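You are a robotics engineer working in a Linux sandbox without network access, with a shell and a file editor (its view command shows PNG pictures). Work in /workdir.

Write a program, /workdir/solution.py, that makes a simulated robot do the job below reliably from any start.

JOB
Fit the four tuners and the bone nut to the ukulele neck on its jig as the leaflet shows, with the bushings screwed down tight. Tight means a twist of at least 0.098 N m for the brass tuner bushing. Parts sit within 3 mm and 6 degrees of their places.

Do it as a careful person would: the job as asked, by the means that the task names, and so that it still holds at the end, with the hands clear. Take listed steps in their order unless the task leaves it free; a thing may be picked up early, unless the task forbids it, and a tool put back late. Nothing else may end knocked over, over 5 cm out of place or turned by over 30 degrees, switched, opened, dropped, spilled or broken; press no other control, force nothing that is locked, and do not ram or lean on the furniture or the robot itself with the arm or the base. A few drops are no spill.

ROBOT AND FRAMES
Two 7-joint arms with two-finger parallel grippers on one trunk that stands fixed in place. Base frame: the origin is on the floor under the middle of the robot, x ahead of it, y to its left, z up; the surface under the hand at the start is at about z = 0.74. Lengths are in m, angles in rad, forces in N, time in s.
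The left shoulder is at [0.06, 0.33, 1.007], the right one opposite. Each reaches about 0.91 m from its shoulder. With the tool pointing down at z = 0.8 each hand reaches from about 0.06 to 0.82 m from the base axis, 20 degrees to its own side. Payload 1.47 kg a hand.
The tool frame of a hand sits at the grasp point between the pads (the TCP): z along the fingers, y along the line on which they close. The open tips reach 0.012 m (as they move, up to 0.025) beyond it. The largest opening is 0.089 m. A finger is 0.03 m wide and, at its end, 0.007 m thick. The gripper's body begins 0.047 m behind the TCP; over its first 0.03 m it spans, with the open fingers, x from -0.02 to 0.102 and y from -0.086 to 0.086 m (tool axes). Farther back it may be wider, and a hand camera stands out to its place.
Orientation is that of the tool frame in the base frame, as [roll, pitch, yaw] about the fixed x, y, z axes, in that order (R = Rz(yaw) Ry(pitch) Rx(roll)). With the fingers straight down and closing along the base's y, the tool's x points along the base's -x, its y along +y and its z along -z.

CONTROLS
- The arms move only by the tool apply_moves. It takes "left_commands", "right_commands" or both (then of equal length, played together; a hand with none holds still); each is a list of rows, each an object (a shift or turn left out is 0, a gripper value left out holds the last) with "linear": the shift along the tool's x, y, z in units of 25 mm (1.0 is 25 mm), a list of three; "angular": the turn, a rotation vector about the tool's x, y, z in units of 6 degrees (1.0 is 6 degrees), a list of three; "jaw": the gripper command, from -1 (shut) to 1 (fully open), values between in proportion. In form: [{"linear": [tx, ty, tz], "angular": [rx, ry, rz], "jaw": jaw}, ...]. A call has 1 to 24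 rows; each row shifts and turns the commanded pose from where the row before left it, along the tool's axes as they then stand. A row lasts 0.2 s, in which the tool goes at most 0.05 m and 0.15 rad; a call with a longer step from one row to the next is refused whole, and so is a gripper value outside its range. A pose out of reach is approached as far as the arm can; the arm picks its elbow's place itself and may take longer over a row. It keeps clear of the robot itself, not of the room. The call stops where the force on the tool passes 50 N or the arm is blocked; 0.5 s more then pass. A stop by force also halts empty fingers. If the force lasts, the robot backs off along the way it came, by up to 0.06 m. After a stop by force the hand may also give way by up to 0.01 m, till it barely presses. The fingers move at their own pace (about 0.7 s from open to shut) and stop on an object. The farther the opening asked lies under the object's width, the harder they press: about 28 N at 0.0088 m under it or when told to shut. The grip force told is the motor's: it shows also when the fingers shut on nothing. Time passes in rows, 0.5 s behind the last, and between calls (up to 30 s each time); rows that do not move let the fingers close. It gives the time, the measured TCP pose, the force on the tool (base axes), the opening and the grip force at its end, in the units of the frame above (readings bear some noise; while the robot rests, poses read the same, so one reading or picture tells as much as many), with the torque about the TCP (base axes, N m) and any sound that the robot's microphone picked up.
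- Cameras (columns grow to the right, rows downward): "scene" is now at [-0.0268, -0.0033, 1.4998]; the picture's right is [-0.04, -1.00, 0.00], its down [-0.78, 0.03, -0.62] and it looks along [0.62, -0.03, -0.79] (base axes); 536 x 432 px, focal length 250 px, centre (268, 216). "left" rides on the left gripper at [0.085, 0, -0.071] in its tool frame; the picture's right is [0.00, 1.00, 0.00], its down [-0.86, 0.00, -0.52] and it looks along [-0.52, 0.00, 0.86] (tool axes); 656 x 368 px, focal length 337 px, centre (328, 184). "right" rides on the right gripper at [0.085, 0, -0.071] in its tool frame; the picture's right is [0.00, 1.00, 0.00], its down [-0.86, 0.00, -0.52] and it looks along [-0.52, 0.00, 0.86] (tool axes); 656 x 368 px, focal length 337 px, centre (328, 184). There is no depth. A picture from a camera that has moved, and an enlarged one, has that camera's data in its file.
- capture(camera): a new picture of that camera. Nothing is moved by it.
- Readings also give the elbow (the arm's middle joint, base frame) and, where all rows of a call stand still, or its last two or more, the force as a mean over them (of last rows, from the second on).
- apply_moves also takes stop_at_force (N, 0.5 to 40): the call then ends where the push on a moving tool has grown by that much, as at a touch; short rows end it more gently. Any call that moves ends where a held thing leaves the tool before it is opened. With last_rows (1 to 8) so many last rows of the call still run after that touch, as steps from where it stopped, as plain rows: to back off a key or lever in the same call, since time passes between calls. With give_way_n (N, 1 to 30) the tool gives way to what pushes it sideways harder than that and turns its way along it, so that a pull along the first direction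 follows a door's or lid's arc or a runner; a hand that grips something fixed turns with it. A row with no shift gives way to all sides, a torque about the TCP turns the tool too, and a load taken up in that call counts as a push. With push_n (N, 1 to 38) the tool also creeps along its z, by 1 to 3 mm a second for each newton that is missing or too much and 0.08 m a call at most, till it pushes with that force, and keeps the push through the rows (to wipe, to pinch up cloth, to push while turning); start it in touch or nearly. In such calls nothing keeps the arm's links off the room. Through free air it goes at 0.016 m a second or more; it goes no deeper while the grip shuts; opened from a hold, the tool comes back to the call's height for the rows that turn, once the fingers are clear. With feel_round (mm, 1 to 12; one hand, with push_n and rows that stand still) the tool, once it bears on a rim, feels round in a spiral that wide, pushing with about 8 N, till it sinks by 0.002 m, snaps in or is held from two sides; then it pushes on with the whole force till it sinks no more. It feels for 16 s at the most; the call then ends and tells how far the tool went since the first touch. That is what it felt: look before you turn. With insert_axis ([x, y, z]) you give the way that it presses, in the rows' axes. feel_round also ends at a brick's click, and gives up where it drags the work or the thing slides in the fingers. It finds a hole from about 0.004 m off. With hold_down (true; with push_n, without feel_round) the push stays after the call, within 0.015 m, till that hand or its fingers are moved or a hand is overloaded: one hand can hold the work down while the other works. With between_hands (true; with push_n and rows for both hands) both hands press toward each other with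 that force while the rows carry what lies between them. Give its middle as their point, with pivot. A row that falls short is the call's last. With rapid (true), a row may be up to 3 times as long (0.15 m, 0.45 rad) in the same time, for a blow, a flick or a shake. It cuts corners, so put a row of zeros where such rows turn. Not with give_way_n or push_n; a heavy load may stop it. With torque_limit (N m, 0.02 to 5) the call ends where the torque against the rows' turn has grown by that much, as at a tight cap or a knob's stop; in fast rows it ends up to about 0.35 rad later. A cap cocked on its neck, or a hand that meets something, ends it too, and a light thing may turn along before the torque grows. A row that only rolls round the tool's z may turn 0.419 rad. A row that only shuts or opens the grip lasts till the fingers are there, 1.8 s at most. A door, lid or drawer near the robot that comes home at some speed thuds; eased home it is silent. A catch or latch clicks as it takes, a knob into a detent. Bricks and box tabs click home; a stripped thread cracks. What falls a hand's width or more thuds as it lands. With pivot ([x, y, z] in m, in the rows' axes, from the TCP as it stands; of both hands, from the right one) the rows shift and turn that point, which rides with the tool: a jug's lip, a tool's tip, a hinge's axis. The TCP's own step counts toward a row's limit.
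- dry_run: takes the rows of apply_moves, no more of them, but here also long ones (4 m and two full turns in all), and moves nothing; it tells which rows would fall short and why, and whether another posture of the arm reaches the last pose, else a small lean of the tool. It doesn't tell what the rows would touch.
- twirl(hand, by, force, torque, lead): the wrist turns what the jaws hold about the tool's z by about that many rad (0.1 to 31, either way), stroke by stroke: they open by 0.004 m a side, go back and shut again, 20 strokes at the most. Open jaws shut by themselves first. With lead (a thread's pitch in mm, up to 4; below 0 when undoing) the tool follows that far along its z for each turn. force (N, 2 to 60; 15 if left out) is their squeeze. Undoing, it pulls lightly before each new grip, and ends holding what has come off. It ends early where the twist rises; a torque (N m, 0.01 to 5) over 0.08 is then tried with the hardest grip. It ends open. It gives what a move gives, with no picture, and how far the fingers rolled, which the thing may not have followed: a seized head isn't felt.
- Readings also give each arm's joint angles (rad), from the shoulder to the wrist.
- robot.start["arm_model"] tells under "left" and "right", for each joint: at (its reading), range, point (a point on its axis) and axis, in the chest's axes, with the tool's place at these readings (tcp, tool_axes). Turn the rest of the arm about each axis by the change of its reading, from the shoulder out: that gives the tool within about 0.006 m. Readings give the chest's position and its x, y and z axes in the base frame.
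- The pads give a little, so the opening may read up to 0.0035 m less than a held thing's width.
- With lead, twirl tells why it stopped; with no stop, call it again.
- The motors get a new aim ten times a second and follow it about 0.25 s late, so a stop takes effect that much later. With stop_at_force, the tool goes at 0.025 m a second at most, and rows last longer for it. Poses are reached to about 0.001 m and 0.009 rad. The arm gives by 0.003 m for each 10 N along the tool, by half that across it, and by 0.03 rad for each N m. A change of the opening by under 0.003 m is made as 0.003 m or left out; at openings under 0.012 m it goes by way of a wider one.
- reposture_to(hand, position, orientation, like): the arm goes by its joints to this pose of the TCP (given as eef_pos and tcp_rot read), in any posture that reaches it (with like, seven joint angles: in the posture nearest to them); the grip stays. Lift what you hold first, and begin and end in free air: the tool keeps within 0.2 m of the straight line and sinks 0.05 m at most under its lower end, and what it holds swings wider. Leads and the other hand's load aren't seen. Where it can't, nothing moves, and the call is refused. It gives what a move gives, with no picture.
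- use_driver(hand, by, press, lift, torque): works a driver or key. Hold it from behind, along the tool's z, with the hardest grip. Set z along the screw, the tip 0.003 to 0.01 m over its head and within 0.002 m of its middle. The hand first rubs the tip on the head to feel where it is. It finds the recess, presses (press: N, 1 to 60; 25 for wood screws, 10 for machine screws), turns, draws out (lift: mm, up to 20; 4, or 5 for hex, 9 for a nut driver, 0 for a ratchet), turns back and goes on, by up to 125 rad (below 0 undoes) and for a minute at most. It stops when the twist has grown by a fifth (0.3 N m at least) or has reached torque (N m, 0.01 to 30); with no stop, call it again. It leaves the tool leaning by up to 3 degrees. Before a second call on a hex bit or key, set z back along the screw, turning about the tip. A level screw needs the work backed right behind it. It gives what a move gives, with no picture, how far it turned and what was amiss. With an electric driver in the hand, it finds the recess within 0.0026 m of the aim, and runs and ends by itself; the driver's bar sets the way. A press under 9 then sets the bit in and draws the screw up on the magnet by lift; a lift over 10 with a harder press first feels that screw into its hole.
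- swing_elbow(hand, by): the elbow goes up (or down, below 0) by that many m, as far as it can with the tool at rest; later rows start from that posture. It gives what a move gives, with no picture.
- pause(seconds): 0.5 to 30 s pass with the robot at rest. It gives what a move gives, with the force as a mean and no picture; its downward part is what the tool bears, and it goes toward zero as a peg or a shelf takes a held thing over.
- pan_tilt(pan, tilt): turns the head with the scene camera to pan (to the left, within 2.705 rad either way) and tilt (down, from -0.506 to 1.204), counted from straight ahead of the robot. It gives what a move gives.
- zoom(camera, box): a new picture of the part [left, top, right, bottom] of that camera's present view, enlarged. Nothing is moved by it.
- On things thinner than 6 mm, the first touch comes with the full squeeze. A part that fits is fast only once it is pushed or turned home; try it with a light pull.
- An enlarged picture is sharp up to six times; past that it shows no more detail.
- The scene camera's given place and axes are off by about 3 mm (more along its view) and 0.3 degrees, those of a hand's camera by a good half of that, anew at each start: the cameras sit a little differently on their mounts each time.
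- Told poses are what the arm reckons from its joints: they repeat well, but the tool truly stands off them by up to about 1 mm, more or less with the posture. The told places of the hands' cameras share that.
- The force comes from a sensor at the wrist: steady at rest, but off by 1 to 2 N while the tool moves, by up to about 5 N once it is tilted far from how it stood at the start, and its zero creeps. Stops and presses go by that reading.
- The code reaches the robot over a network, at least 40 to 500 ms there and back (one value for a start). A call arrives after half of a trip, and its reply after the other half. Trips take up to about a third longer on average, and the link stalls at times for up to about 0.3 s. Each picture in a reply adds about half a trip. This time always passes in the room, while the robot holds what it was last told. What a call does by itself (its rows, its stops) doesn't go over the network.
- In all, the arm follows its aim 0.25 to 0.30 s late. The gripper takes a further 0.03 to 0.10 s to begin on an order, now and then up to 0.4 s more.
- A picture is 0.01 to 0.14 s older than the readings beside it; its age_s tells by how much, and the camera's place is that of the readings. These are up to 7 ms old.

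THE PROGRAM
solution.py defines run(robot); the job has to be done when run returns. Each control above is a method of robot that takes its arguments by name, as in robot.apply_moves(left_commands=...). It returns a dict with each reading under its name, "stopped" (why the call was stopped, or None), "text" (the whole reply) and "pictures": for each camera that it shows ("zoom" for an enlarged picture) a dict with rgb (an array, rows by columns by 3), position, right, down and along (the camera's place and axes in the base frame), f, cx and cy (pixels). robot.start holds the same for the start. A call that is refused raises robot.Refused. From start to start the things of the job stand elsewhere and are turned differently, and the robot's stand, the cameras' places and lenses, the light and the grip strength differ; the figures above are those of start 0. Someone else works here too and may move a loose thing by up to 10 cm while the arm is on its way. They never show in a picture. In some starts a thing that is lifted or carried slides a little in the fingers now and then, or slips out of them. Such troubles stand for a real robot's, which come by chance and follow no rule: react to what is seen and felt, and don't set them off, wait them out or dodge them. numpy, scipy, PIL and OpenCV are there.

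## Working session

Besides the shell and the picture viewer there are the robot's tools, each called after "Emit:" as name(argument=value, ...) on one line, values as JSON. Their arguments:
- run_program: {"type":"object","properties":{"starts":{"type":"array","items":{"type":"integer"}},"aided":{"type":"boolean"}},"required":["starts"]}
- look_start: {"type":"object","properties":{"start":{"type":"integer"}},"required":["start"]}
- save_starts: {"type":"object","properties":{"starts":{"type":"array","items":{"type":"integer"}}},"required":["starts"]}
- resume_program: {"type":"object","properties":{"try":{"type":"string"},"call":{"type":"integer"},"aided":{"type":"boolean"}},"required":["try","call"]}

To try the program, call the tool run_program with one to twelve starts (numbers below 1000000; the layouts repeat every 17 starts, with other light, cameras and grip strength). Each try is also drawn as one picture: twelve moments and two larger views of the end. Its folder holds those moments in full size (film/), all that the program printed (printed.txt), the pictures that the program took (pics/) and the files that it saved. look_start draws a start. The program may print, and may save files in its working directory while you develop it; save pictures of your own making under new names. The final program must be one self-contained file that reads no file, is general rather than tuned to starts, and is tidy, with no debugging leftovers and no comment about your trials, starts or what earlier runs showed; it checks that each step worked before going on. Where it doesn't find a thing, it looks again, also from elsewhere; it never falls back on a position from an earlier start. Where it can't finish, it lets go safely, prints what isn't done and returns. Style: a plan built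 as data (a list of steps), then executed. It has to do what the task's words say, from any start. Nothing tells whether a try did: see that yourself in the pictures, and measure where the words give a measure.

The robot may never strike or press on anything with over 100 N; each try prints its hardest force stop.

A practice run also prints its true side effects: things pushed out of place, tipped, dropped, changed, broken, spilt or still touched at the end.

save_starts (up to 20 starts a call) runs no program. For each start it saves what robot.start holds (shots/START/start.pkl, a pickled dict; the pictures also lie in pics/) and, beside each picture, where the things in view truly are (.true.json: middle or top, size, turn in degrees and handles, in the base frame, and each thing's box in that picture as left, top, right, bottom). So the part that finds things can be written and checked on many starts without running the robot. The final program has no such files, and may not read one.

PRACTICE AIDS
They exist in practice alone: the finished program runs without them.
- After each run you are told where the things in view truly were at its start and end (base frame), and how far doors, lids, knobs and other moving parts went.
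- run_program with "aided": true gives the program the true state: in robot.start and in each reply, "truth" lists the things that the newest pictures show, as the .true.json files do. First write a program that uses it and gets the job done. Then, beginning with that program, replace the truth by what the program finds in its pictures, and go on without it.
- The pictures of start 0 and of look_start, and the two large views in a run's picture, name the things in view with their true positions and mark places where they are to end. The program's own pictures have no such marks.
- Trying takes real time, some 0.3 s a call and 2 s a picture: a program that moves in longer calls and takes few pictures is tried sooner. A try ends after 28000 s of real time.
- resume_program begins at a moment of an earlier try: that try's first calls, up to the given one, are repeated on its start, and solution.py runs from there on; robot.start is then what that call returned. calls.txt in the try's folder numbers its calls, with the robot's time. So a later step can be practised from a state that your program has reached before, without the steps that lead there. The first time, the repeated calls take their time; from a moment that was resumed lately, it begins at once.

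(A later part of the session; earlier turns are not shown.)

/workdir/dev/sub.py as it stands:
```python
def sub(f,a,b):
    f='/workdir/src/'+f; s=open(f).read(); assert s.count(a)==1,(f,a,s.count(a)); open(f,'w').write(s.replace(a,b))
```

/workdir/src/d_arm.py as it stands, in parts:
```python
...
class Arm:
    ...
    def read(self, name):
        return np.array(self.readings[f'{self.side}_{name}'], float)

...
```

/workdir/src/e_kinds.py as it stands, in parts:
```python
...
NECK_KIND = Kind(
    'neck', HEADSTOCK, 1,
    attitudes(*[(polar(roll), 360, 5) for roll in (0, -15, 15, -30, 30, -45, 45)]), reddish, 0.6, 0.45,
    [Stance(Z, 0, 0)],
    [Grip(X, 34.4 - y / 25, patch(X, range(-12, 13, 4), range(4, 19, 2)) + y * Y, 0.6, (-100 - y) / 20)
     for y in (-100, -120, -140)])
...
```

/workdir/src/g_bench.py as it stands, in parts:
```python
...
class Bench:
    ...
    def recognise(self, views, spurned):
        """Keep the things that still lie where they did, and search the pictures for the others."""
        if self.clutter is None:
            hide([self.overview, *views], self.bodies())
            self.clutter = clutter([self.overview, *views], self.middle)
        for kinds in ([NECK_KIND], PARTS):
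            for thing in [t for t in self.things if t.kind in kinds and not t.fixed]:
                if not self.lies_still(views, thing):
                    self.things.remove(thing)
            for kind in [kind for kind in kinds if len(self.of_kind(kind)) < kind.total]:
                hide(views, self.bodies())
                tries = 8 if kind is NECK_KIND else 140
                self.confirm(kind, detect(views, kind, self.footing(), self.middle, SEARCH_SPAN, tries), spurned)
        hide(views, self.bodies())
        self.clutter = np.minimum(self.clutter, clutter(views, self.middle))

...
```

```bash
cd /workdir; cat src/d_arm.py dev/x1.py dev/dbg.py
```

```text
# ---------------------------------------------------------------- an arm with its hand and camera

DOWN = np.diag([-1.0, 1.0, -1.0])
CAMERA_LEAN = 0.5435
CAMERA = frame((85, 0, -71), rot(-CAMERA_LEAN * Y) @ rot(PI / 2 * Z))
PICTURE, FOCAL = np.array([656, 368]), 337
WIDE_OPEN = 89.0
TABLE = 740.0


def tool(place, yaw=0.0, pitch=0.0):
    """A pose with the fingers down; at yaw 0 the camera is on the robot's side of them, and
    a pitch above 0 raises it."""
    return frame(place, rot(yaw * Z) @ rot(pitch * Y) @ DOWN)


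def lookout(target, distance, bearing, lean, aside=0.0):
    """The tool's pose from which its camera looks along a bearing at a target, leaning from straight down."""
    pose = tool((0, 0, 0), bearing, CAMERA_LEAN - lean)
    return frame(target - moved(pose @ CAMERA, (-aside, 0, distance))) @ pose


def lean_and_yaw(pose):
    lean = swing(-Z, pose[:3, 2])
    return lean, heading((rot(-lean) @ pose[:3, :3] @ DOWN)[:, 0])


def line(start, goal, step=40.0, turn=None):
    """Poses on the straight way between two poses; turn is the change of yaw, if not the shortest."""
    (lean0, yaw0), (lean1, yaw1) = lean_and_yaw(start), lean_and_yaw(goal)
    turn, way = wrap(yaw1 - yaw0) if turn is None else turn, (goal - start)[:3, 3]
    count = int(max(norm(way) / step, (abs(turn) + norm(lean1 - lean0)) / 0.13)) + 1
    return [frame(start[:3, 3] + way * u, rot(lean0 + (lean1 - lean0) * u) @ rot((yaw0 + turn * u) * Z) @ DOWN)
            for u in np.arange(1, count + 1) / count]


class Arm:
    def __init__(self, robot, side, readings):
        self.robot, self.side, self.readings = robot, side, readings
        self.sign = 1 if side == 'left' else -1
        model = robot.start['arm_model'][side]
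        chest = frame(np.multiply(readings['chest position'], 1000), np.array(readings['chest axes']).T)
        self.rest_angles, self.limits = np.array(model['at']), np.array(model['range'])
        self.rest_points = moved(chest, np.multiply(model['point'], 1000))
        self.rest_axes = unit(np.array(model['axis']) @ chest[:3, :3].T)
        self.rest_pose = chest @ frame(np.multiply(model['tcp'], 1000), rot(rotvec(np.array(model['tool_axes']).T)))
        self.shoulder = self.rest_points[0]
        self.home = tool((330, 430 * self.sign, 1020), self.sign * PI / 2)
        self.mount = CAMERA
        self.aim = self.pose
        self.load = None
        self.parked = self.still = self.cramped = False

    def read(self, name):
        return np.array(self.readings[f'{self.side}_{name}'], float)

    @property
    def pose(self):
        return frame(self.read('eef_pos') * 1000, Rotation.from_euler('xyz', self.read('tcp_rot')).as_matrix())

    @property
    def angles(self):
        return self.read('joint angles')

    @property
    def opening(self):
        return float(self.read('grip_width')) * 1000

    def forward(self, angles):
        """The tool's pose, and a point and the axis of each joint."""
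        chain, points, axes = np.eye(4), [], []
        for change, point, axis in zip(angles - self.rest_angles, self.rest_points, self.rest_axes):
            points.append(moved(chain, point))
            axes.append(chain[:3, :3] @ axis)
            chain = chain @ turned(change * axis, point)
        return chain @ self.rest_pose, np.array(points), np.array(axes)

    def solve(self, goal):
        """Joint angles for a pose with the elbow straight up, or None if it is out of easy reach."""
        if norm(goal[:3, 3] - 250 * goal[:3, 2] - self.shoulder) > 800:
            return None
        bearing = heading(goal[:3, 3] - 250 * goal[:3, 2] - self.shoulder)
        roll = wrap(self.sign * (lean_and_yaw(goal)[1] - bearing) - PI)
        angles, free = np.array([-self.sign * bearing, 0.1, 0, 1.6, 0, 1.0, roll]), [0, 1, 3, 4, 5, 6]
        for _ in range(25):
            pose, points, axes = self.forward(angles)
            error = np.r_[(goal[:3, 3] - pose[:3, 3]) / 300, rotvec(goal @ inv(pose))]
            if abs(error).max() < 1e-3:
                angles[6] = wrap(angles[6])
                inside = (angles > self.limits[:, 0] + 0.08) & (angles < self.limits[:, 1] - 0.08)
                easy = angles[3] < 2.8 and abs(angles[4]) < 1.7 and angles[5] > 0.25
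                return angles if inside.all() and easy and points[:6, 2].min() > TABLE + 85 else None
            rates = np.c_[np.cross(axes, pose[:3, 3] - points) / 300, axes][free]
            step = np.linalg.solve(rates @ rates.T + 1e-3 * np.eye(6), rates @ error)
            angles[free] += step / max(1, abs(step).max() / 0.4)
        return None

    def reaches(self, *poses):
        return all(self.solve(pose) is not None for pose in poses)

    def call(self, name, **arguments):
        reply = getattr(self.robot, name)(**arguments)
        self.readings.update(reply)
        self.parked, self.still = False, name == 'pause'
        return reply

    def rest(self):
        if not self.still:
            self.call('pause', seconds=0.5)

    def play(self, poses, opening=None, **options):
        """Send the tool through poses; tells whether a touch stopped it."""
        for first in range(0, len(poses), 24):
            rows, start = [], self.aim[:3, 3]
            for pose in poses[first:first + 24]:
                step, self.aim = inv(self.aim) @ pose, pose
                rows.append({'linear': (step[:3, 3] / 25).tolist(), 'angular': (rotvec(step) / (6 * DEG)).tolist()})
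                if opening is not None:
                    rows[-1]['jaw'] = float(np.clip(2 * opening / WIDE_OPEN - 1, -1, 1))
            stopped = self.call('apply_moves', **{self.side + '_commands': rows}, **options)['stopped'] or ''
            if "row's line" in stopped:
                way = unit(self.aim[:3, 3] - start)
                self.aim = frame(way * (way @ (self.pose - self.aim)[:3, 3])) @ self.aim
            elif stopped:
                self.aim = self.pose
            elif 'push_n' in options:
                self.aim = raised(self.aim, (self.pose - self.aim)[2, 3])
            if self.load and opening is None and self.opening < max(self.load.width - 3, 1):
                self.load = self.load._replace(width=self.opening)
                raise Trouble(f'the {self.load.thing.kind.name} slipped in the fingers')
            if stopped and not options:
                self.cramped = True
                raise Trouble(f'the {self.side} arm was stopped: {stopped}')
            if stopped:
                return True
        return False

    def wrist_turn(self, goal):
        """The change of yaw to a goal, the way round that the wrist allows."""
        turn, angles = wrap(lean_and_yaw(goal)[1] - lean_and_yaw(self.aim)[1]), self.solve(goal)
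        if angles is None:
            return turn
        return turn + 2 * PI * round((self.sign * (angles[6] - self.angles[6]) - turn) / (2 * PI))

    def move(self, goal, step=40.0, **options):
        return self.play(line(self.aim, goal, step), **options)

    def shift(self, way, step=40.0, **options):
        return self.move(frame(way) @ self.aim, step, **options)

    def settle(self, goal):
        """Move to a goal nearby and take out what the arm falls short by."""
        self.move(goal, 10)
        for _ in range(2):
            self.rest()
            error = (goal - self.pose)[:3, 3]
            if norm(error) > 0.5:
                self.shift(error)

    def set_opening(self, opening):
        if abs(opening - self.opening) > 1.5:
            self.play([self.aim], opening)

    def straighten(self, goal):
        """Go to a pose in free air by the joints, so that the elbow ends straight up."""
        self.call('reposture_to', hand=self.side, position=(goal[:3, 3] / 1000).tolist(),
                  orientation=Rotation.from_matrix(goal[:3, :3]).as_euler('xyz').tolist(),
                  like=self.solve(goal).tolist())
        self.aim, self.cramped = goal, False

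    def look(self, point, width):
        """An enlarged picture round a point, about that wide there."""
        self.rest()
        camera = self.pose @ self.mount
        local = moved(inv(camera), point)
        half = PICTURE / 2 * np.clip(width * FOCAL / local[2] / PICTURE[1], 1 / 6, 1)
        middle = np.clip(PICTURE / 2 + FOCAL * local[:2] / local[2], half, PICTURE - half)
        reply = self.robot.zoom(camera=self.side, box=np.r_[middle - half, middle + half].tolist())
        return View(self.side, reply['pictures']['zoom'], camera, [(fingers(self.opening), self.pose)])

    def calibrate(self):
        """Find how the camera sits on the hand from the outlines of the fingers."""
        sights = []
        for opening, places in [(WIDE_OPEN, [(0, -48, 0), (0, 48, 0)]), (20, [(0, 0, 12)])]:
            self.set_opening(opening)
            for place in places:
                view = self.look(moved(self.pose, place), 48)
                view.own = []
                sights.append((view, fingers(self.opening + (0.3 if opening < WIDE_OPEN else 0))))
        match = fit(sights, self.pose, (3, 3, 3), (0.004,) * 3, reach=5, outline_only=True)
        if match.score > 0.55:
            self.mount = inv(match.pose) @ self.pose @ self.mount
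        return match.score > 0.55
RNG = np.random.default_rng(int(time.time()))
P = {'neck': np.eye(4), 'nut': np.eye(4), 'drop': None}
_lower2, _aim = Job.lower, Job.aim_at
def lower2(self, arm, goal, *a):
    k = arm.load.thing.kind.name
    return _lower2(self, arm, goal @ P.get(k, np.eye(4)), *a)
def aim2(self, arm, goal, hover, *a):
    if arm.load.thing.kind is NECK_KIND and P['drop'] is not None:
        x, P['drop'] = P['drop'], None
        self.travel(arm, raised(level_hold(goal @ frame(x * X), arm.load.held), hover + 5))
        log('  DROP', x); arm.set_opening(60); thing, arm.load = arm.load.thing, None
        self.lose(thing, 'was dropped')
    return _aim(self, arm, goal, hover, *a)
Job.lower, Job.aim_at = lower2, aim2
def go(robot, job, plan):
    tries = Counter()
    def open_steps():
        return (step for step in plan if job.jig is None and step.arguments or not step.is_done(job, *step.arguments))
    while (step := next(open_steps(), None)) and tries[step.name] < 5:
        tries[step.name] += 1
        attempt(robot, step.name, step.action, job, *step.arguments)
    return step is None
def run(robot):
    job = Job(robot)
    if not go(robot, job, PLAN[:9]): return
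    for i in range(4):
        for t in job.things: t.fixed = False
        a = RNG.uniform(0, 2 * PI)
        P['neck'] = upright((1.3 * np.cos(a), 1.3 * np.sin(a), 0), RNG.normal(0, .3) * DEG); log('  PERT neck', six(P['neck']))
        if i == 3: P['neck'] = np.eye(4); P['drop'] = RNG.uniform(-95, -15)
        if not go(robot, job, PLAN[:9]): return
    if not go(robot, job, PLAN[:-1]): return
    for i in range(6):
        job.of_kind(NUT_KIND)[0].fixed = False
        P['nut'] = upright((0, RNG.normal(0, .8), 0), RNG.normal(0, .6) * DEG); log('  PERT nut', six(P['nut']))
        if i == 5: P['nut'] = np.eye(4)
        if not go(robot, job, PLAN[:-1]): return
    print(go(robot, job, PLAN)); job.hands_clear()
import json, sys, time
from PIL import Image
np.set_printoptions(suppress=True, precision=2, linewidth=170)
def six(T): return str(np.r_[T[:3, 3].round(1), (rotvec(T) / DEG).round(1)].tolist()).replace(' ', '')
def where(T): return f"{T[:3,3].round(1)} yaw {heading(T[:3,0])/DEG:.0f} tilt {tilt(T)/DEG:.0f}"
N = {'pic': 0, 'call': 0, 't0': time.time(), 'clock': 0}
LOG = open('log.txt', 'w', buffering=1)
def log(*a): print(*a, file=LOG)
_look, _call, _fit, _attempt, _take, _examine, _lower = Arm.look, Arm.call, fit, attempt, Bench.take, Bench.examine, Job.lower
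def look(self, point, width, *a, **k):
    v = _look(self, point, width, *a, **k); N['pic'] += 1; N['call'] += 1
    v.name = f"p{N['pic']:03d}"
    Image.fromarray(v.rgb).save(v.name + '.png', compress_level=1)
    json.dump(dict(pose=v.pose.tolist(), tool=self.pose.tolist(), f=v.focal, cx=v.centre[0] + .5, cy=v.centre[1] + .5, width=self.opening, side=self.side), open(v.name + '.json', 'w'))
    log('      pic', v.name)
    return v
def call(self, name, **k):
    r = _call(self, name, **k); N['call'] += 1; N['clock'] = r.get('clock')
    opts = {a: b for a, b in k.items() if 'commands' not in a and a not in ('like', 'position', 'orientation', 'seconds', 'hand')}
    e = self.pose[:3, 3] - self.aim[:3, 3]; ln, yw = lean_and_yaw(self.pose)
    log(f"{'   !' if r['stopped'] or opts else '      '}#{N['call']} {self.side[0]} {name[:5]} {opts or ''} at {self.pose[:3,3].round(1)} yaw {yw/DEG:.0f} lean {norm(ln)/DEG:.0f} e {e.round(1)} w {self.opening:.1f} F {self.read('force').round(1)} q{self.angles[[2,4,5]].round(1)}", r['stopped'] or '')
    if name == 'twirl' or 'feel_round' in opts: log('   !  ', {a: b for a, b in r.items() if not a.startswith(('left', 'right', 'chest', 'head', 'text', 'pict', 'truth', 'stopped'))}, self.read('torque'))
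    for l in r['text'].splitlines():
        if any(w in l.lower() for w in ('sound', 'heard', 'crack', 'thud', 'click')): log('   ! sound', l[:150])
    return r
def fit(sights, guess, *a, **k):
    m = _fit(sights, guess, *a, **k); f = sys._getframe(1)
    if f.f_code.co_name == 'fit_level': f = f.f_back
    name = f.f_code.co_name
    if name not in ('detect', '<genexpr>', '<listcomp>') and (name != 'register' or len(sights) > 3):
        log(f"    fit {name} {','.join(getattr(v, 'name', '') for v, _ in sights[:2])} {m.score:.2f} n{m.count} d{six(inv(guess) @ m.pose)} -> {where(m.pose)}")
    return m
import pickle
def keep(job):
    if job is not None and job.jig is not None and N.setdefault('kept', 0) < 8:
        N['kept'] += 1; log('  state', N['kept'])
        pickle.dump((job.jig, None if job.clutter is None else np.uint8(np.clip(job.clutter - TABLE, 0, 255)), [(t.kind.name, t.pose, t.fixed) for t in job.things]), open(f"state{N['kept']}.pkl", 'wb'))
def attempt(robot, name, action, *a):
    log(f"STEP {name} (real {time.time()-N['t0']:.0f}s, clock {N['clock']})")
    def act(*a):
        try: action(*a)
        except Exception as e: log('  TROUBLE', repr(e)); keep(a[0] if a else None); raise
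    return _attempt(robot, name, act, *a)
def take(self, arm, thing, grasp):
    H = inv(grasp.pose) @ thing.pose; c = moved(H, grasp.grip.patch.mean(0))
    log(f"  take {thing.kind.name} {where(thing.pose)} by {arm.side} cost {grasp.cost:.1f} w {grasp.grip.width} o {grasp.opening} lean {norm(lean_and_yaw(grasp.pose)[0])/DEG:.0f} off {c[0]:.0f} bite {fingertip(grasp.grip.width)-c[2]:.1f} then {grasp.sequel}")
    return _take(self, arm, thing, grasp)
def examine(self, thing, *a):
    before = thing.middle; r = _examine(self, thing, *a)
    log(f"  examine {thing.kind.name} {before.round()} -> {r} {thing.middle.round(1)} yaw {heading(thing.pose[:3,0])/DEG:.0f} tilt {tilt(thing.pose)/DEG:.0f}")
    return r
def lower(self, arm, goal, *a):
    r = _lower(self, arm, goal, *a); log(f"  lower {r:.1f} {six(inv(goal) @ arm.pose @ arm.load.held)}"); return r
_gauge, _detect = Job.gauge, detect
def gauge(self, *a):
    r = _gauge(self, *a); log(f"  gauge {r:.2f}"); return r
def detect(views, kind, *a):
    t = time.process_time(); r = _detect(views, kind, *a)
    log(f"    detect {kind.name} {time.process_time()-t:.1f}s", [round(m.score, 2) for m in r[:6]]); return r
Arm.look, Arm.call, Bench.take, Bench.examine, Job.lower, Job.gauge = look, call, take, examine, lower, gauge
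_rub = Job.rub
def rub(self, arm, goal, *a):
    r = _rub(self, arm, goal, *a); log(f"  lower rub {r:.1f} {six(inv(goal) @ arm.pose @ arm.load.held)}"); return r
Job.rub = rub
```

```bash
cd /workdir; cat > /tmp/e.py <<'E'
exec(open('dev/sub.py').read())
sub('g_bench.py', "tries = 8 if kind is NECK_KIND else 140", "tries = 20 if kind is NECK_KIND else 140")
E
python3 /tmp/e.py; python3 dev/build.py dev/dbg.py; cat dev/lg.sh dev/ov.sh; cat src/a_geom.py src/c_vision.py
```

```text
1944 lines
#!/bin/bash
# lg.sh run from-pattern lines [extra grep -v]
grep -v "^      " runs/$1/log.txt | sed -n "/$2/,\$p" | grep -v "fit recognise\|fit at_rest\|fit examine\|stop_at_force': [3456]}\|${4:-zzzz}" | sed 's/stopped in row.*hand): the force on the tool changed.*/TOUCH/; s/ -> \[.*tilt [0-9]*$//; s/np.float64//g' | cut -c1-200 | head -${3:-60}
#!/bin/bash
# overview of a run: steps, takes, troubles
grep -n "^STEP\|^  take\|TROUB\|examine.*False\|gauge [0-9]*\.[0-9]*$\|  lower" runs/$1/log.txt | grep -v "let go" | sed 's/ (real.*//; s/Trouble(//; s/ yaw [-0-9]*//; s/  */ /g; s/^\([0-9]*\):STEP/\1 S/' | awk '{k=$0; sub(/^[0-9]+/,"",k); if(k!=p1&&k!=p2)print; p2=p1; p1=k}' | sed -n "${2:-1},${3:-200}p" | cut -c1-135
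"""Fit four tuners, their bushings and the bone nut to a ukulele neck on its jig.

The hand cameras find each thing by matching a model of its edges to their pictures. The job is a
list of steps (PLAN, at the end); each step has an action and a check, and is tried again from a
fresh look when its check fails. Lengths are in mm, angles in rad, and poses are 4 x 4 matrices in
the base frame unless told otherwise.
"""
from collections import Counter, namedtuple
from dataclasses import dataclass
from functools import cache, lru_cache
from itertools import product

import cv2
import numpy as np
from numpy.linalg import inv, norm
from numpy.lib.stride_tricks import sliding_window_view
from scipy import ndimage
from scipy.spatial.transform import Rotation


class Trouble(Exception):
    """Something did not go as meant; the step is tried again."""


# ---------------------------------------------------------------- geometry

X, Y, Z = np.eye(3)
PI = np.pi
DEG = PI / 180


def rot(vector):
    return cv2.Rodrigues(np.array(vector, float))[0]


def rotvec(matrix):
    return Rotation.from_matrix(matrix[:3, :3]).as_rotvec()


def frame(place=(0, 0, 0), axes=np.eye(3)):
    pose = np.eye(4)
    pose[:3, :3], pose[:3, 3] = axes, place
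    return pose


def upright(place, yaw=0.0):
    return frame(place, rot(yaw * Z))


def raised(pose, height):
    return frame(height * Z) @ pose


def turned(vector, about=(0, 0, 0)):
    """The motion that turns by a rotation vector about a point."""
    axes = rot(vector)
    return frame(about - axes @ about, axes)


def moved(pose, points):
    return np.asarray(points, float) @ pose[:3, :3].T + pose[:3, 3]


def unit(vectors):
    return np.asarray(vectors, float) / np.maximum(norm(vectors, axis=-1, keepdims=True), 1e-12)


def dot(a, b):
    return (a * b).sum(-1)


def wrap(angle, period=2 * PI):
    return (angle + period / 2) % period - period / 2


def heading(vector):
    return np.arctan2(vector[1], vector[0])


def swing(a, b):
    """The shortest rotation vector that takes direction a to direction b."""
    axis = np.cross(a, b)
    return unit(axis) * np.arctan2(norm(axis), a @ b)


def tilt(pose):
    return np.arccos(np.clip(pose[2, 2], -1, 1))


def apart(a, b):
    """Distance and angle between two poses."""
    return norm(a[:3, 3] - b[:3, 3]), norm(rotvec(inv(a) @ b))


def grid(*ranges):
    return np.stack(np.meshgrid(*ranges, indexing='ij'), -1).reshape(-1, len(ranges)).astype(float)


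# ---------------------------------------------------------------- matching models to pictures

class View:
    """A picture, its camera's pose, and the (shape, pose) pairs that may be in the way: the hand's
    own parts, and other covers."""

    def __init__(self, camera, picture, pose, own=()):
        self.camera, self.rgb = camera, np.asarray(picture['rgb'])
        self.pose, self.own, self.covers = pose, list(own), []
        self.focal = picture['f']
        self.centre = np.array([picture['cx'], picture['cy']]) - 0.5
        self._tones = {}

    @property
    def eye(self):
        return self.pose[:3, 3]

    def depth(self, points):
        return (points - self.eye) @ self.pose[:3, 2]

    def pixels(self, points):
        local = (points - self.eye) @ self.pose[:3, :3]
        return local[..., :2] / np.maximum(local[..., 2:], 1) * self.focal + self.centre

    def spots(self, pixels, level):
        """Where the rays through pixels meet a level."""
        rays = np.c_[(pixels - self.centre) / self.focal, np.ones(len(pixels))] @ self.pose[:3, :3].T
        return self.eye + rays * (level - self.eye[2]) / np.minimum(rays[:, 2:], -0.3)

    def shows(self, points, margin=3):
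        pixels = self.pixels(points)
        return ((pixels > margin) & (pixels < np.array(self.rgb.shape[1::-1]) - 1 - margin)).all(-1)

    def covered(self, points):
        hidden = np.zeros(len(points), bool)
        for shape, pose in self.own + self.covers:
            back = inv(pose)
            hidden |= shape.hides(moved(back, points), moved(back, self.eye))
        return hidden

    def tones(self, blur):
        """Brightness, yellowness and redness on a log scale, where shade changes only the first."""
        if blur not in self._tones:
            smooth = cv2.GaussianBlur(self.rgb.astype(np.float32), (0, 0), blur)
            r, g, b = cv2.split(np.log(smooth + 20))
            self._tones[blur] = cv2.merge([(r + g + b) / 3, 2 * (g - b), 2 * (r - g)])
        return self._tones[blur]

    def sample(self, pixels, blur=0.8):
        return cv2.remap(self.tones(blur), pixels.astype(np.float32), None, cv2.INTER_LINEAR,
                         borderMode=cv2.BORDER_REPLICATE)

    def edges(self, pixels, normals, reach):
        """For each pixel, the offset of the likeliest edge along its normal, and that edge's worth."""
        blur = max(0.8, round(reach / 2.5) / 2)
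        count = int(reach / blur / 0.7) + 2
        steps = np.arange(-count, count + 1) * blur * 0.7
        line = pixels[:, None] + normals[:, None] * steps[:, None]
        aside = (normals[:, ::-1] * (1, -1))[:, None] * blur * 1.4
        before, on, after = (self.sample(line + k * aside, blur) for k in (-1, 0, 1))
        profile = (before + on + after) / 3
        across = norm(profile[:, 2:] - profile[:, :-2], axis=2)
        lengthwise = norm(after - before, axis=2)[:, 2:-2] / 2
        left, peak, right = across[:, :-2], across[:, 1:-1], across[:, 2:]
        worth = ((peak >= left) & (peak > right)) * peak ** 2 / (peak ** 2 + 4 * lengthwise ** 2 + 0.06 ** 2)
        near = np.exp(-0.5 * (steps[2:-2] / (0.6 * reach)) ** 2)
        best = np.arange(len(pixels)), (worth * near * peak / (peak + 0.15)).argmax(1)
        shift = (left[best] - right[best]) / np.minimum(left[best] - 2 * peak[best] + right[best], -1e-6)
        return steps[2:-2][best[1]] + 0.35 * blur * shift.clip(-1, 1), worth[best]


def hide(views, covers):
    for view in views:
        view.covers = covers


def visible(view, shape, pose, outline_only=False):
    """Indices of the edge points of a shape that a picture should show."""
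    eye = moved(inv(pose), view.eye)
    index = np.flatnonzero(shape.facing(eye))
    index = index[view.shows(moved(pose, shape.points[index]))]
    index = index[~shape.hides(shape.points[index], eye, outline_only)]
    return index[~view.covered(moved(pose, shape.points[index]))]


def edge_gaps(view, shape, pose, index, reach):
    """Edge points of a shape, the directions in which a picture tells their place,
    how far the picture's edges are off them, and what these edges are worth."""
    points = moved(pose, shape.points[index])
    if len(index) < 5:
        return points[:0], points[:0], np.zeros(0), np.zeros(0)
    sideways = unit(np.cross(points - view.eye, shape.along[index] @ pose[:3, :3].T))
    pixels = view.pixels(points)
    normals = unit(sideways @ view.pose[:3, :2])
    scale = dot(view.pixels(points + 0.1 * sideways) - pixels, normals) / 0.1
    offsets, worth = view.edges(pixels, normals, max(1.6, reach * np.median(scale)))
    return points, sideways, offsets / scale, worth


Match = namedtuple('Match', 'pose score worst count')
DIRECTIONS = np.arange(8) * PI / 8


def fit(sights, guess, shifts, turns, reach=3.0, axes=np.eye(3), pivot=(0, 0, 0), outline_only=False):
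    """Move a pose till the edges of (view, shape) pairs lie on those of the pictures. Shifts and
    turns tell how unsure the guess is along and about the axes, at a pivot in the shape. The score is
    the share of the visible edges that the pictures bear out; worst is that share on the worst side."""
    basis = np.kron(np.eye(2), axes)
    prior = basis @ np.diag(1 / np.r_[shifts, turns].clip(1e-5) ** 2) @ basis.T
    pose = guess
    for turn, span in enumerate(np.r_[reach, np.geomspace(reach, 0.5, 3 + int(2 * np.log2(max(reach, 1)))), 0.5]):
        if turn % 2 == 0:
            indices = [visible(view, shape, pose, outline_only) for view, shape in sights]
        found = [edge_gaps(view, shape, pose, index, span) for (view, shape), index in zip(sights, indices)]
        points, sideways, gaps, worth = (np.concatenate(column) for column in zip(*found))
        if len(points) < 12:
            return Match(pose, 0.0, 0.0, 0)
        weights = worth / (1 + (gaps / (0.4 * span)) ** 2) / 0.5 ** 2 * min(1, 300 / len(points))
        rows = np.c_[sideways, np.cross(points - moved(pose, pivot), sideways)]
        so_far = np.r_[moved(pose, pivot) - moved(guess, pivot), rotvec(pose @ inv(guess))]
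        step = np.linalg.solve(rows.T @ (rows * weights[:, None]) + prior,
                               rows.T @ (weights * gaps) - prior @ so_far)
        pose = frame(step[:3]) @ turned(step[3:], moved(pose, pivot)) @ pose
    slack = max(0.45, *(1.4 * view.depth(pose[:3, 3]) / view.focal for view, _ in sights))
    borne = worth * np.exp(-0.5 * ((gaps - rows @ step) / slack) ** 2)
    outward = sideways * np.sign(dot(sideways, points - moved(pose, sights[0][1].middle)))[:, None]
    shares = (outward @ ring(disc(1, sides=16), 0).T).clip(0) ** 4
    worst = ((borne @ shares + 2 * borne.mean()) / (shares.sum(0) + 2)).min()
    return Match(pose, float(borne.mean()), float(worst), len(points))


def fit_level(views, shape, guess, reach=3.0):
    """Fit a thing whose height and tilt are known."""
    return fit([(v, shape) for v in views], guess, (5, 5, 0), (0, 0, 0.3), reach)


def edge_map(view, corner, size, level, grain):
    """For each direction and each spot of a level, how much of such an edge the picture shows there."""
    spots = ring(corner + (grid(*map(np.arange, 2 * size)) - 0.5) * grain / 2, level)
    blur = max(0.8, round(0.7 * grain * view.focal / view.depth(spots.mean(0))) / 2)
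    tones = view.sample(view.pixels(spots).reshape(*2 * size, 2), blur)
    inside = view.shows(spots).reshape(2 * size)
    dx, dy = np.gradient(tones, axis=(0, 1))
    xx, xy, yy = dot(dx, dx), dot(dx, dy), dot(dy, dy)
    layers = []
    for angle in DIRECTIONS:
        c, s = np.float32([np.cos(angle), np.sin(angle)])
        across = c * c * xx + 2 * c * s * xy + s * s * yy
        worth = inside * across / (across + 8 * (xx + yy - across) + 0.045 ** 2)
        layers.append(cv2.dilate(worth, np.ones((4, 4)))[1::2, 1::2])
    layers = np.array(layers)
    return (100 + 150 * (layers - 0.5 * layers.mean(0))).astype(np.uint8)


def search(view, shape, groups, level, middle, span, count, likely):
    """Slide sketches of a shape over a picture, within a span round a middle. Gives the best few
    (score, attitude, spot) of each group of attitudes; the spot is where the shape's middle
    appears at that level. likely(spots, tones) weighs the scores."""
    corners = view.spots(grid((0, 1), (0, 1)) * view.rgb.shape[1::-1], level)[:, :2]
    low, high = np.maximum(corners.min(0), middle[:2] - span), np.minimum(corners.max(0), middle[:2] + span)
    if (high - low).min() < 10:
        return []
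    grain = min(1.3, shape.radius / 12)
    cells = np.ceil((high - low) / 90).astype(int)
    side = np.ceil((high - low) / grain / cells).astype(int)
    margin = int(1.8 * shape.radius / grain)
    layers = edge_map(view, low - margin * grain, cells * side + 2 * margin, level, grain)
    windows = sliding_window_view(layers, side, axis=(1, 2))
    spots = ring(low + grid(*map(np.arange, cells * side)) * grain, level).reshape(*cells * side, 3)
    weights = cv2.blur(likely(spots, view.sample(view.pixels(spots))), (5, 5))
    hits = []
    for attitudes in groups:
        scores, which = np.zeros(cells * side), np.zeros(cells * side, int)
        onward = attitudes.transpose(0, 2, 1)[:, None]
        for first in grid(*map(np.arange, cells)).astype(int) * side:
            centre = spots[tuple(first + side // 2)]
            index = np.array([shape.sketch(d) for d in unit(view.eye - centre) @ attitudes])
            rays = centre - view.eye + (shape.points[index] - shape.middle) @ onward
            normals = np.cross(rays, shape.along[index] @ onward)
            sectors = np.round(np.arctan2(normals[..., 1], normals[..., 0]) / DIRECTIONS[1]).astype(int) % 8
            offsets = (view.eye + rays * (level - view.eye[2]) / rays[..., 2:] - centre)[..., :2] / grain
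            places = np.round(offsets).clip(-margin, margin).astype(int) + margin + first
            halves = np.array([windows[s, p[..., 0], p[..., 1]].sum(1, np.uint16) for s, p in zip(sectors, places)])
            sums = halves[:, 0] + halves[:, 1] + 2 * halves.min(1)
            cell = tuple(map(slice, first, first + side))
            scores[cell], which[cell] = sums.max(0) / (4 * index.shape[2]) - 100, sums.argmax(0)
        scores *= weights
        peaks = np.argwhere(scores == ndimage.maximum_filter(scores, 5))
        best = sorted(map(tuple, peaks), key=lambda peak: -scores[peak])[:count]
        hits += [(scores[peak], attitudes[which[peak]], spots[peak]) for peak in best]
    return hits
```

Emit:
run_program(starts=[91,93])

```text
start 91: the program ran to its end; ended at 2485 s after 899 calls; force stops 0; side effects: none; picture: runs/021_start91/film.png
truly, at the start (base frame, m): ukulele tuner middle [0.614, -0.001, 0.778], turned -115.0 degrees; ukulele tuner middle [0.458, -0.141, 0.76], turned -5.0 degrees; ukulele tuner middle [0.63, -0.118, 0.778], turned 4.0 degrees; ukulele tuner middle [0.755, -0.288, 0.76], turned -4.0 degrees; ukulele neck middle [0.545, -0.087, 0.777], turned -90.0 degrees; white bone nut middle [0.662, -0.292, 0.763], turned 76.0 degrees; brass tuner bushing middle [0.67, -0.139, 0.764], turned 129.0 degrees; brass tuner bushing middle [0.627, 0.052, 0.764], turned -170.0 degrees; brass tuner bushing middle [0.73, -0.034, 0.764], turned 48.0 degrees; brass tuner bushing middle [0.672, -0.184, 0.764], turned 25.0 degrees; brass baseplate middle [0.55, -0.402, 0.747], turned -90.0 degrees; polishing cloth middle [0.594, 0.23, 0.76], its own corners [[0.603, 0.19, 0.741], [0.668, 0.25, 0.741], [0.615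, 0.171, 0.765], [0.472, 0.264, 0.741]], 22% lying open; wound coil middle [0.635, -0.392, 0.746], turned -90.0 degrees; tuner jig board middle [0.625, -0.088, 0.755], turned -90.0 degrees; wound coil middle [0.693, -0.392, 0.746], turned -90.0 degrees
truly, at the end (base frame, m): ukulele tuner middle [0.696, 0.07, 0.778], turned -92.0 degrees; ukulele tuner middle [0.634, 0.025, 0.778], turned 87.0 degrees; ukulele tuner middle [0.696, 0.024, 0.778], turned -93.0 degrees; ukulele tuner middle [0.634, 0.071, 0.778], turned 87.0 degrees; ukulele neck middle [0.665, -0.087, 0.78], turned -90.0 degrees; white bone nut middle [0.665, -0.018, 0.788], turned 91.0 degrees; brass tuner bushing middle [0.647, 0.071, 0.785], turned 131.0 degrees; brass tuner bushing middle [0.647, 0.024, 0.785], turned -173.0 degrees; brass tuner bushing middle [0.682, 0.024, 0.785], turned 96.0 degrees; brass tuner bushing middle [0.682, 0.071, 0.785], turned -21.0 degrees; brass baseplate middle [0.55, -0.402, 0.747], turned -90.0 degrees; black tone knob middle [0.588, 0.472, 0.756], turned -90.0 degrees; wound coil middle [0.635, -0.392, 0.746], turned -90.0 degrees; knurled cap nut middle [0.65, 0.47, 0.754], turned -90.0 degrees; polishing cloth middle [0.594, 0.23, 0.76], its own corners [[0.603, 0.19, 0.741], [0.668, 0.25, 0.741], [0.615, 0.171, 0.765], [0.472, 0.264, 0.741]], 22% lying open
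put bushing 3 on its post: the bushing was not gripped as meant
Done: tuners, neck, bushings and nut are fitted.

start 93: the program ran to its end; ended at 2274 s after 895 calls; force stops 0; side effects: none; picture: runs/021_start93/film.png
truly, at the start (base frame, m): ukulele tuner middle [0.558, 0.073, 0.778], turned -180.0 degrees; ukulele tuner middle [0.391, 0.0, 0.76], turned 141.0 degrees; ukulele tuner middle [0.585, -0.012, 0.778], turned -96.0 degrees; ukulele tuner middle [0.622, -0.1, 0.778], turned -138.0 degrees; ukulele neck middle [0.495, 0.012, 0.777], turned -90.0 degrees; white bone nut middle [0.68, -0.193, 0.763], turned -177.0 degrees; brass tuner bushing middle [0.572, 0.172, 0.764], turned -60.0 degrees; brass tuner bushing middle [0.707, -0.061, 0.746], turned -143.0 degrees; brass tuner bushing middle [0.678, 0.036, 0.764], turned 126.0 degrees; brass tuner bushing middle [0.632, 0.062, 0.764], turned -46.0 degrees; polishing cloth middle [0.544, 0.33, 0.76], its own corners [[0.553, 0.29, 0.741], [0.618, 0.35, 0.741], [0.566, 0.271, 0.765], [0.422, 0.364, 0.741]], 22% lying open; tuner jig board middle [0.575, 0.012, 0.755], turned -90.0 degrees; brass baseplate middle [0.5, -0.302, 0.747], turned -90.0 degrees; wound coil middle [0.585, -0.293, 0.746], turned -90.0 degrees; wound coil middle [0.643, -0.293, 0.746], turned -90.0 degrees; wax tin middle [0.74, 0.292, 0.76], turned -90.0 degrees
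truly, at the end (base frame, m): ukulele tuner middle [0.646, 0.17, 0.778], turned -93.0 degrees; ukulele tuner middle [0.584, 0.171, 0.778], turned 87.0 degrees; ukulele tuner middle [0.646, 0.124, 0.778], turned -91.0 degrees; ukulele tuner middle [0.584, 0.125, 0.778], turned 88.0 degrees; ukulele neck middle [0.615, 0.013, 0.78], turned -90.0 degrees; white bone nut middle [0.615, 0.082, 0.788], turned 90.0 degrees; brass tuner bushing middle [0.598, 0.17, 0.785], turned 88.0 degrees; brass tuner bushing middle [0.633, 0.17, 0.785], turned 87.0 degrees; brass tuner bushing middle [0.632, 0.124, 0.785], turned -92.0 degrees; brass tuner bushing middle [0.598, 0.124, 0.785], turned 43.0 degrees; brass baseplate middle [0.5, -0.302, 0.747], turned -90.0 degrees; polishing cloth middle [0.544, 0.33, 0.76], its own corners [[0.553, 0.29, 0.741], [0.618, 0.35, 0.741], [0.566, 0.271, 0.765], [0.422, 0.364, 0.741]], 22% lying open; black tone knob middle [0.538, 0.572, 0.756], turned -90.0 degrees; wound coil middle [0.585, -0.293, 0.746], turned -90.0 degrees; knurled cap nut middle [0.6, 0.57, 0.754], turned -90.0 degrees; ceramic bar magnet middle [0.6, -0.627, 0.744], turned -90.0 degrees
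put bushing 3 on its post: the bushing slipped in the fingers
have the hands empty: the bushing has fallen
Done: tuners, neck, bushings and nut are fitted.
```

```bash
cd /workdir; dev/ov.sh 021_start91; echo; dev/lg.sh 021_start91 "STEP screw bushing 1" 50
```

```text
1 S set up the hand cameras
22 S find the jig and the parts
172: examine nut [ 562. -377. 743.] -> False [ 561.7 -377.3 743.2] tilt 91
181: examine nut [ 538. -379. 743.] -> False [ 537.7 -378.9 743.3] tilt 91
192 S clear the neck's place on the jig
193: take tuner [601.5 5.1 757.7] tilt 0 by right cost 2.0 w 5.8 o 14 lean 0 off -0 bite 10.7 then [ 0. 43.68]
222: take bushing [ 669.5 -138.3 758. ] tilt 0 by right cost 7.0 w 12 o 20 lean 0 off -0 bite 2.5 then [ 0. 30.99]
255: take bushing [626.2 52.8 758. ] tilt 0 by right cost 7.5 w 12 o 20 lean 0 off 0 bite 2.5 then [ 0. 30.99]
286: take bushing [ 671.5 -183.1 758. ] tilt 0 by right cost 7.0 w 12 o 20 lean 0 off 0 bite 2.5 then [ 0. 30.99]
319: take nut [ 661.4 -291.6 758. ] tilt 0 by right cost 3.5 w 6 o 14 lean 0 off 0 bite 6.3 then [ 0. 26.99]
350 S stand tuner 1 in its pocket
351: take tuner [ 630.5 -130.8 757.7] tilt 0 by right cost 8.1 w 20 o 28 lean 0 off 0 bite 1.7 then None
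378: lower 2.8 [-0.6,0.1,2.8,-0.5,-0.2,-0.5]
386: lower -0.3 [-0.5,0.2,-0.3,-0.5,-0.2,-0.5]
392 S stand tuner 2 in its pocket
393: take tuner [431.4 -24. 739.7] tilt 0 by left cost 8.1 w 20 o 28 lean 0 off -0 bite 1.7 then None
423: lower -0.4 [-0.0,-0.5,-0.4,-0.2,-0.2,0.2]
429 S stand tuner 3 in its pocket
430: take tuner [ 456.7 -154.1 739.7] tilt 0 by right cost 8.1 w 20 o 28 lean 0 off 0 bite 1.7 then None
459: lower -0.2 [-0.1,0.3,-0.2,-0.4,0.2,-0.1]
465 S stand tuner 4 in its pocket
466: take tuner [ 753.8 -300.6 739.7] tilt 0 by right cost 2.0 w 5.8 o 14 lean 0 off -0 bite 10.7 then [ 0. 43.68]
494: take tuner [426. -47.1 739.7] tilt 0 by right cost 8.1 w 20 o 28 lean 0 off -0 bite 1.8 then None
519: lower -0.1 [0.3,-0.6,-0.1,-0.3,0.4,-0.3]
525 S lay the neck over the posts
536: take neck [544.3 47.7 768. ] tilt 0 by right cost 1.4 w 38.4 o 46 lean 0 off 0 bite 12.2 then None
557: lower 4.7 [0.1,-0.4,4.7,0.3,0.1,0.1]
560: lower rub 0.7 [0.2,-0.8,0.7,0.2,0.1,0.1]
575 S put bushing 1 on its post
576: take bushing [729.1 -33.3 758. ] tilt 0 by right cost 9.9 w 15 o 23 lean 5 off 8 bite 3.3 then [ 0. 26.65]
608: take bushing [435.3 -39.2 740. ] tilt 0 by left cost 8.2 w 12 o 20 lean 0 off -2 bite 2.5 then None
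638: lower -0.3 [-0.2,-0.1,-0.3,-0.8,0.9,-0.2]
641 S screw bushing 1 tight
648: gauge 12.25
708: gauge 8.35
709 S put bushing 2 on its post
710: take bushing [450.4 42.5 740. ] tilt 0 by left cost 8.0 w 12 o 20 lean 0 off -0 bite 2.5 then None
735: lower -0.1 [0.2,-0.2,-0.1,0.0,1.1,-0.0]
738 S screw bushing 2 tight
745: gauge 12.29
803: gauge 8.57
804 S put bushing 3 on its post
805: take bushing [390.2 23. 740. ] tilt 0 by left cost 8.0 w 12 o 20 lean 0 off 0 bite 2.5 then None
835: examine bushing [391. 23. 746.] -> False [390.9 23.2 745.7] tilt 0
836: TROUBLE 'the bushing was not gripped as meant')
838 S find the jig and the parts
877 S put bushing 3 on its post
878: take bushing [447.2 86.8 740. ] tilt 0 by left cost 8.0 w 12 o 20 lean 0 off -0 bite 2.5 then None
908: lower 0.1 [0.1,0.4,0.1,1.2,0.4,-0.2]
911 S screw bushing 3 tight
918: gauge 13.02
974: gauge 9.50
975 S put bushing 4 on its post
976: take bushing [389.8 -97.6 740. ] tilt 0 by left cost 8.2 w 12 o 20 lean 0 off -2 bite 2.5 then None
1001: lower -0.3 [-0.2,-0.3,-0.3,-0.1,1.3,-0.2]
1004 S screw bushing 4 tight
1011: gauge 12.16
1070: gauge 8.88
1071 S stand the nut in its slot
1072: take nut [ 390.4 -156.3 740. ] tilt 0 by right cost 9.8 w 6 o 14 lean 0 off -0 bite 1.8 then None
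1103: lower 4.7 [-0.3,0.0,4.7,0.2,1.3,0.1]
1106: lower rub 0.8 [0.5,-0.1,0.8,0.2,1.1,0.1]
1121 S look the work over
1148 S draw the hands back

STEP screw bushing 1 tight (real 592s, clock 963.9)
  gauge 12.25
    fit refit_jig p090 0.58 n116 d[-0.0,0.0,0.0,-0.0,0.0,-0.1]
   !#509 l twirl {'by': 13.0, 'lead': 0.8, 'torque': 0.2} at [681.4  23.8 813.5] yaw 154 lean 0 e [-1.9 -2.4 -1.6] w 19.8 F [-0.1  0.2  0.2] q[ 0.1 -0.1  1.2] 
   !   {'clock': 1056.4, 'fingers rolled': 13.003, 'strokes': 6} [-0.03 -0.03  0.01]
   !#512 l twirl {'by': 13.0, 'lead': 0.8, 'torque': 0.2} at [681.5  24.3 810.2] yaw 130 lean 1 e [-0.8 -0.2 -2. ] w 19.8 F [-0.5  0.5  0.2] q[ 0.1 -0.1  1.2] 
   !   {'clock': 1107.2, 'fingers rolled': 13.003, 'strokes': 6} [-0.06 -0.08  0.01]
   !#518 l twirl {'by': 8.0, 'lead': 0.8, 'torque': 0.2} at [681.4  24.2 810.1] yaw 31 lean 0 e [-0.1 -0.7 -0.4] w 19.4 F [-0.5  0.6 -0.4] q[ 0.4 -0.4  1.2] 
   !   {'clock': 1141.4, 'fingers rolled': 7.994, 'strokes': 4} [-0.09 -0.08  0.  ]
   !#524 l twirl {'by': 8.0, 'lead': 0.1, 'torque': 0.2} at [682.3  25.  809.3] yaw 95 lean 0 e [ 0.4  0.3 -0.9] w 19.8 F [-0.6  0.1  0.4] q[ 0.2 -0.2  1.2] it turns too hard, or the strokes slip, at 
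   !   {'clock': 1181.8, 'fingers rolled': 4.957, 'strokes': 4} [-0.02 -0.1   0.  ]
   !#530 l twirl {'by': 8.0, 'lead': 0.1, 'torque': 0.2} at [682.3  24.2 809. ] yaw 71 lean 0 e [-0.1 -0.4 -0.7] w 21.7 F [-0.4  0.2 -0.4] q[ 0.3 -0.3  1.2] the twist at the wrist rose to the torque a
   !   {'clock': 1205.1, 'fingers rolled': 1.292, 'strokes': 2} [-0.04 -0.06  0.01]
   !#533 l twirl {'by': 8.0, 'lead': 0.1, 'torque': 0.2} at [682.   23.6 810. ] yaw 62 lean 0 e [-0.3 -0.9  0.2] w 19.4 F [-0.5  0.6  0. ] q[ 0.3 -0.3  1.2] the twist at the wrist rose to the torque a
   !   {'clock': 1218.9, 'fingers rolled': 0.017, 'strokes': 2} [-0.09 -0.06  0.01]
  gauge 8.35
STEP put bushing 2 on its post (real 875s, clock 1241.0)
  take bushing [450.4  42.5 740. ] yaw 30 tilt 0 by left cost 8.0 w 12 o 20 lean 0 off -0 bite 2.5 then None
    fit take p093 0.84 n238 d[0.4,-0.2,-0.0,-0.0,0.0,-0.3]
    fit aim_at p094 0.84 n202 d[-0.1,0.2,-0.0,0.2,1.3,-0.1]
    fit start_bushing p094 0.64 n88 d[0.5,0.7,0.0,-0.0,0.0,-0.0]
  lower -0.1 [0.2,-0.2,-0.1,0.0,1.1,-0.0]
STEP screw bushing 2 tight (real 895s, clock 1279.2)
  gauge 12.29
    fit refit_jig p097 0.56 n117 d[-0.0,0.0,0.0,0.0,0.0,-0.0]
   !#591 l twirl {'by': 13.0, 'lead': 0.8, 'torque': 0.2} at [682.5  70.4 812. ] yaw 155 lean 0 e [-1.3 -0.1 -2.6] w 19.8 F [-0.3  0.6  0.1] q[ 0.1 -0.1  1.1] 
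   !   {'clock': 1370.3, 'fingers rolled': 13.003, 'strokes': 6} [-0.09 -0.04  0.01]
   !#597 l twirl {'by': 13.0, 'lead': 0.8, 'torque': 0.2} at [682.1  70.3 810.7] yaw 130 lean 0 e [-1.2  0.1 -1.2] w 19.4 F [-0.7  0.6  0.4] q[ 0.1 -0.1  1.1] 
   !   {'clock': 1425.3, 'fingers rolled': 13.003, 'strokes': 6} [-0.1  -0.11  0.01]
   !#600 l twirl {'by': 8.0, 'lead': 0.8, 'torque': 0.2} at [681.7  70.4 809.5] yaw 31 lean 0 e [-1.4  0.  -1.1] w 19.8 F [-0.4  0.4  0. ] q[ 0.4 -0.4  1.1] 
   !   {'clock': 1456.3, 'fingers rolled': 7.994, 'strokes': 4} [-0.08 -0.06  0.  ]
   !#603 l twirl {'by': 8.0, 'lead': 0.1, 'torque': 0.2} at [682.2  70.5 809.4] yaw 121 lean 0 e [-0.9  0.1 -0.4] w 19.8 F [-0.3  0.5  0.1] q[ 0.2 -0.2  1.1] it turns too hard, or the strokes slip, at
   !   {'clock': 1492.7, 'fingers rolled': 4.503, 'strokes': 4} [-0.08 -0.05  0.01]
   !#606 l twirl {'by': 8.0, 'lead': 0.1, 'torque': 0.2} at [682.4  70.5 809.5] yaw 125 lean 0 e [-0.7  0.1 -0.3] w 21.7 F [-0.1  0.4  0.3] q[ 0.2 -0.1  1.1] the twist at the wrist rose to the torque 
   !   {'clock': 1527.2, 'fingers rolled': 2.478, 'strokes': 5} [-0.07 -0.03  0.02]
   !#612 l twirl {'by': 8.0, 'lead': 0.1, 'torque': 0.2} at [682.1  70.5 810.4] yaw 68 lean 0 e [-0.9  0.4  0.7] w 21.7 F [-0.2  0.5  0.1] q[ 0.3 -0.3  1.1] the twist at the wrist rose to the torque a
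   !   {'clock': 1557.8, 'fingers rolled': 1.728, 'strokes': 4} [-0.08 -0.03  0.02]
  gauge 8.57
STEP put bushing 3 on its post (real 1180s, clock 1579.5)
  take bushing [390.2  23.  740. ] yaw -180 tilt 0 by left cost 8.0 w 12 o 20 lean 0 off 0 bite 2.5 then None
    fit take p100 0.85 n238 d[-0.8,-0.2,-0.0,-0.0,-0.0,-1.1]
    detect bushing 1.6s [0.02, 0.02, 0.02, 0.02, 0.02, 0.02]
    detect bushing 1.2s [0.02, 0.02, 0.02, 0.02, 0.02, 0.02]
  examine bushing [391.  23. 746.] -> False [390.9  23.2 745.7] yaw 179 tilt 0
  TROUBLE Trouble('the bushing was not gripped as meant')
  state 1
STEP find the jig and the parts (real 1199s, clock 1620.6)
    fit register p105,p106 0.51 n2490 d[-0.5,-0.4,-0.0,-0.0,-0.0,0.1]
    fit lies_still p110 0.60 n236 d[0.0,0.3,0.0,0.0,0.0,3.0]
    detect bushing 23.5s [0.62, 0.43, 0.32, 0.32, 0.29, 0.27]
```

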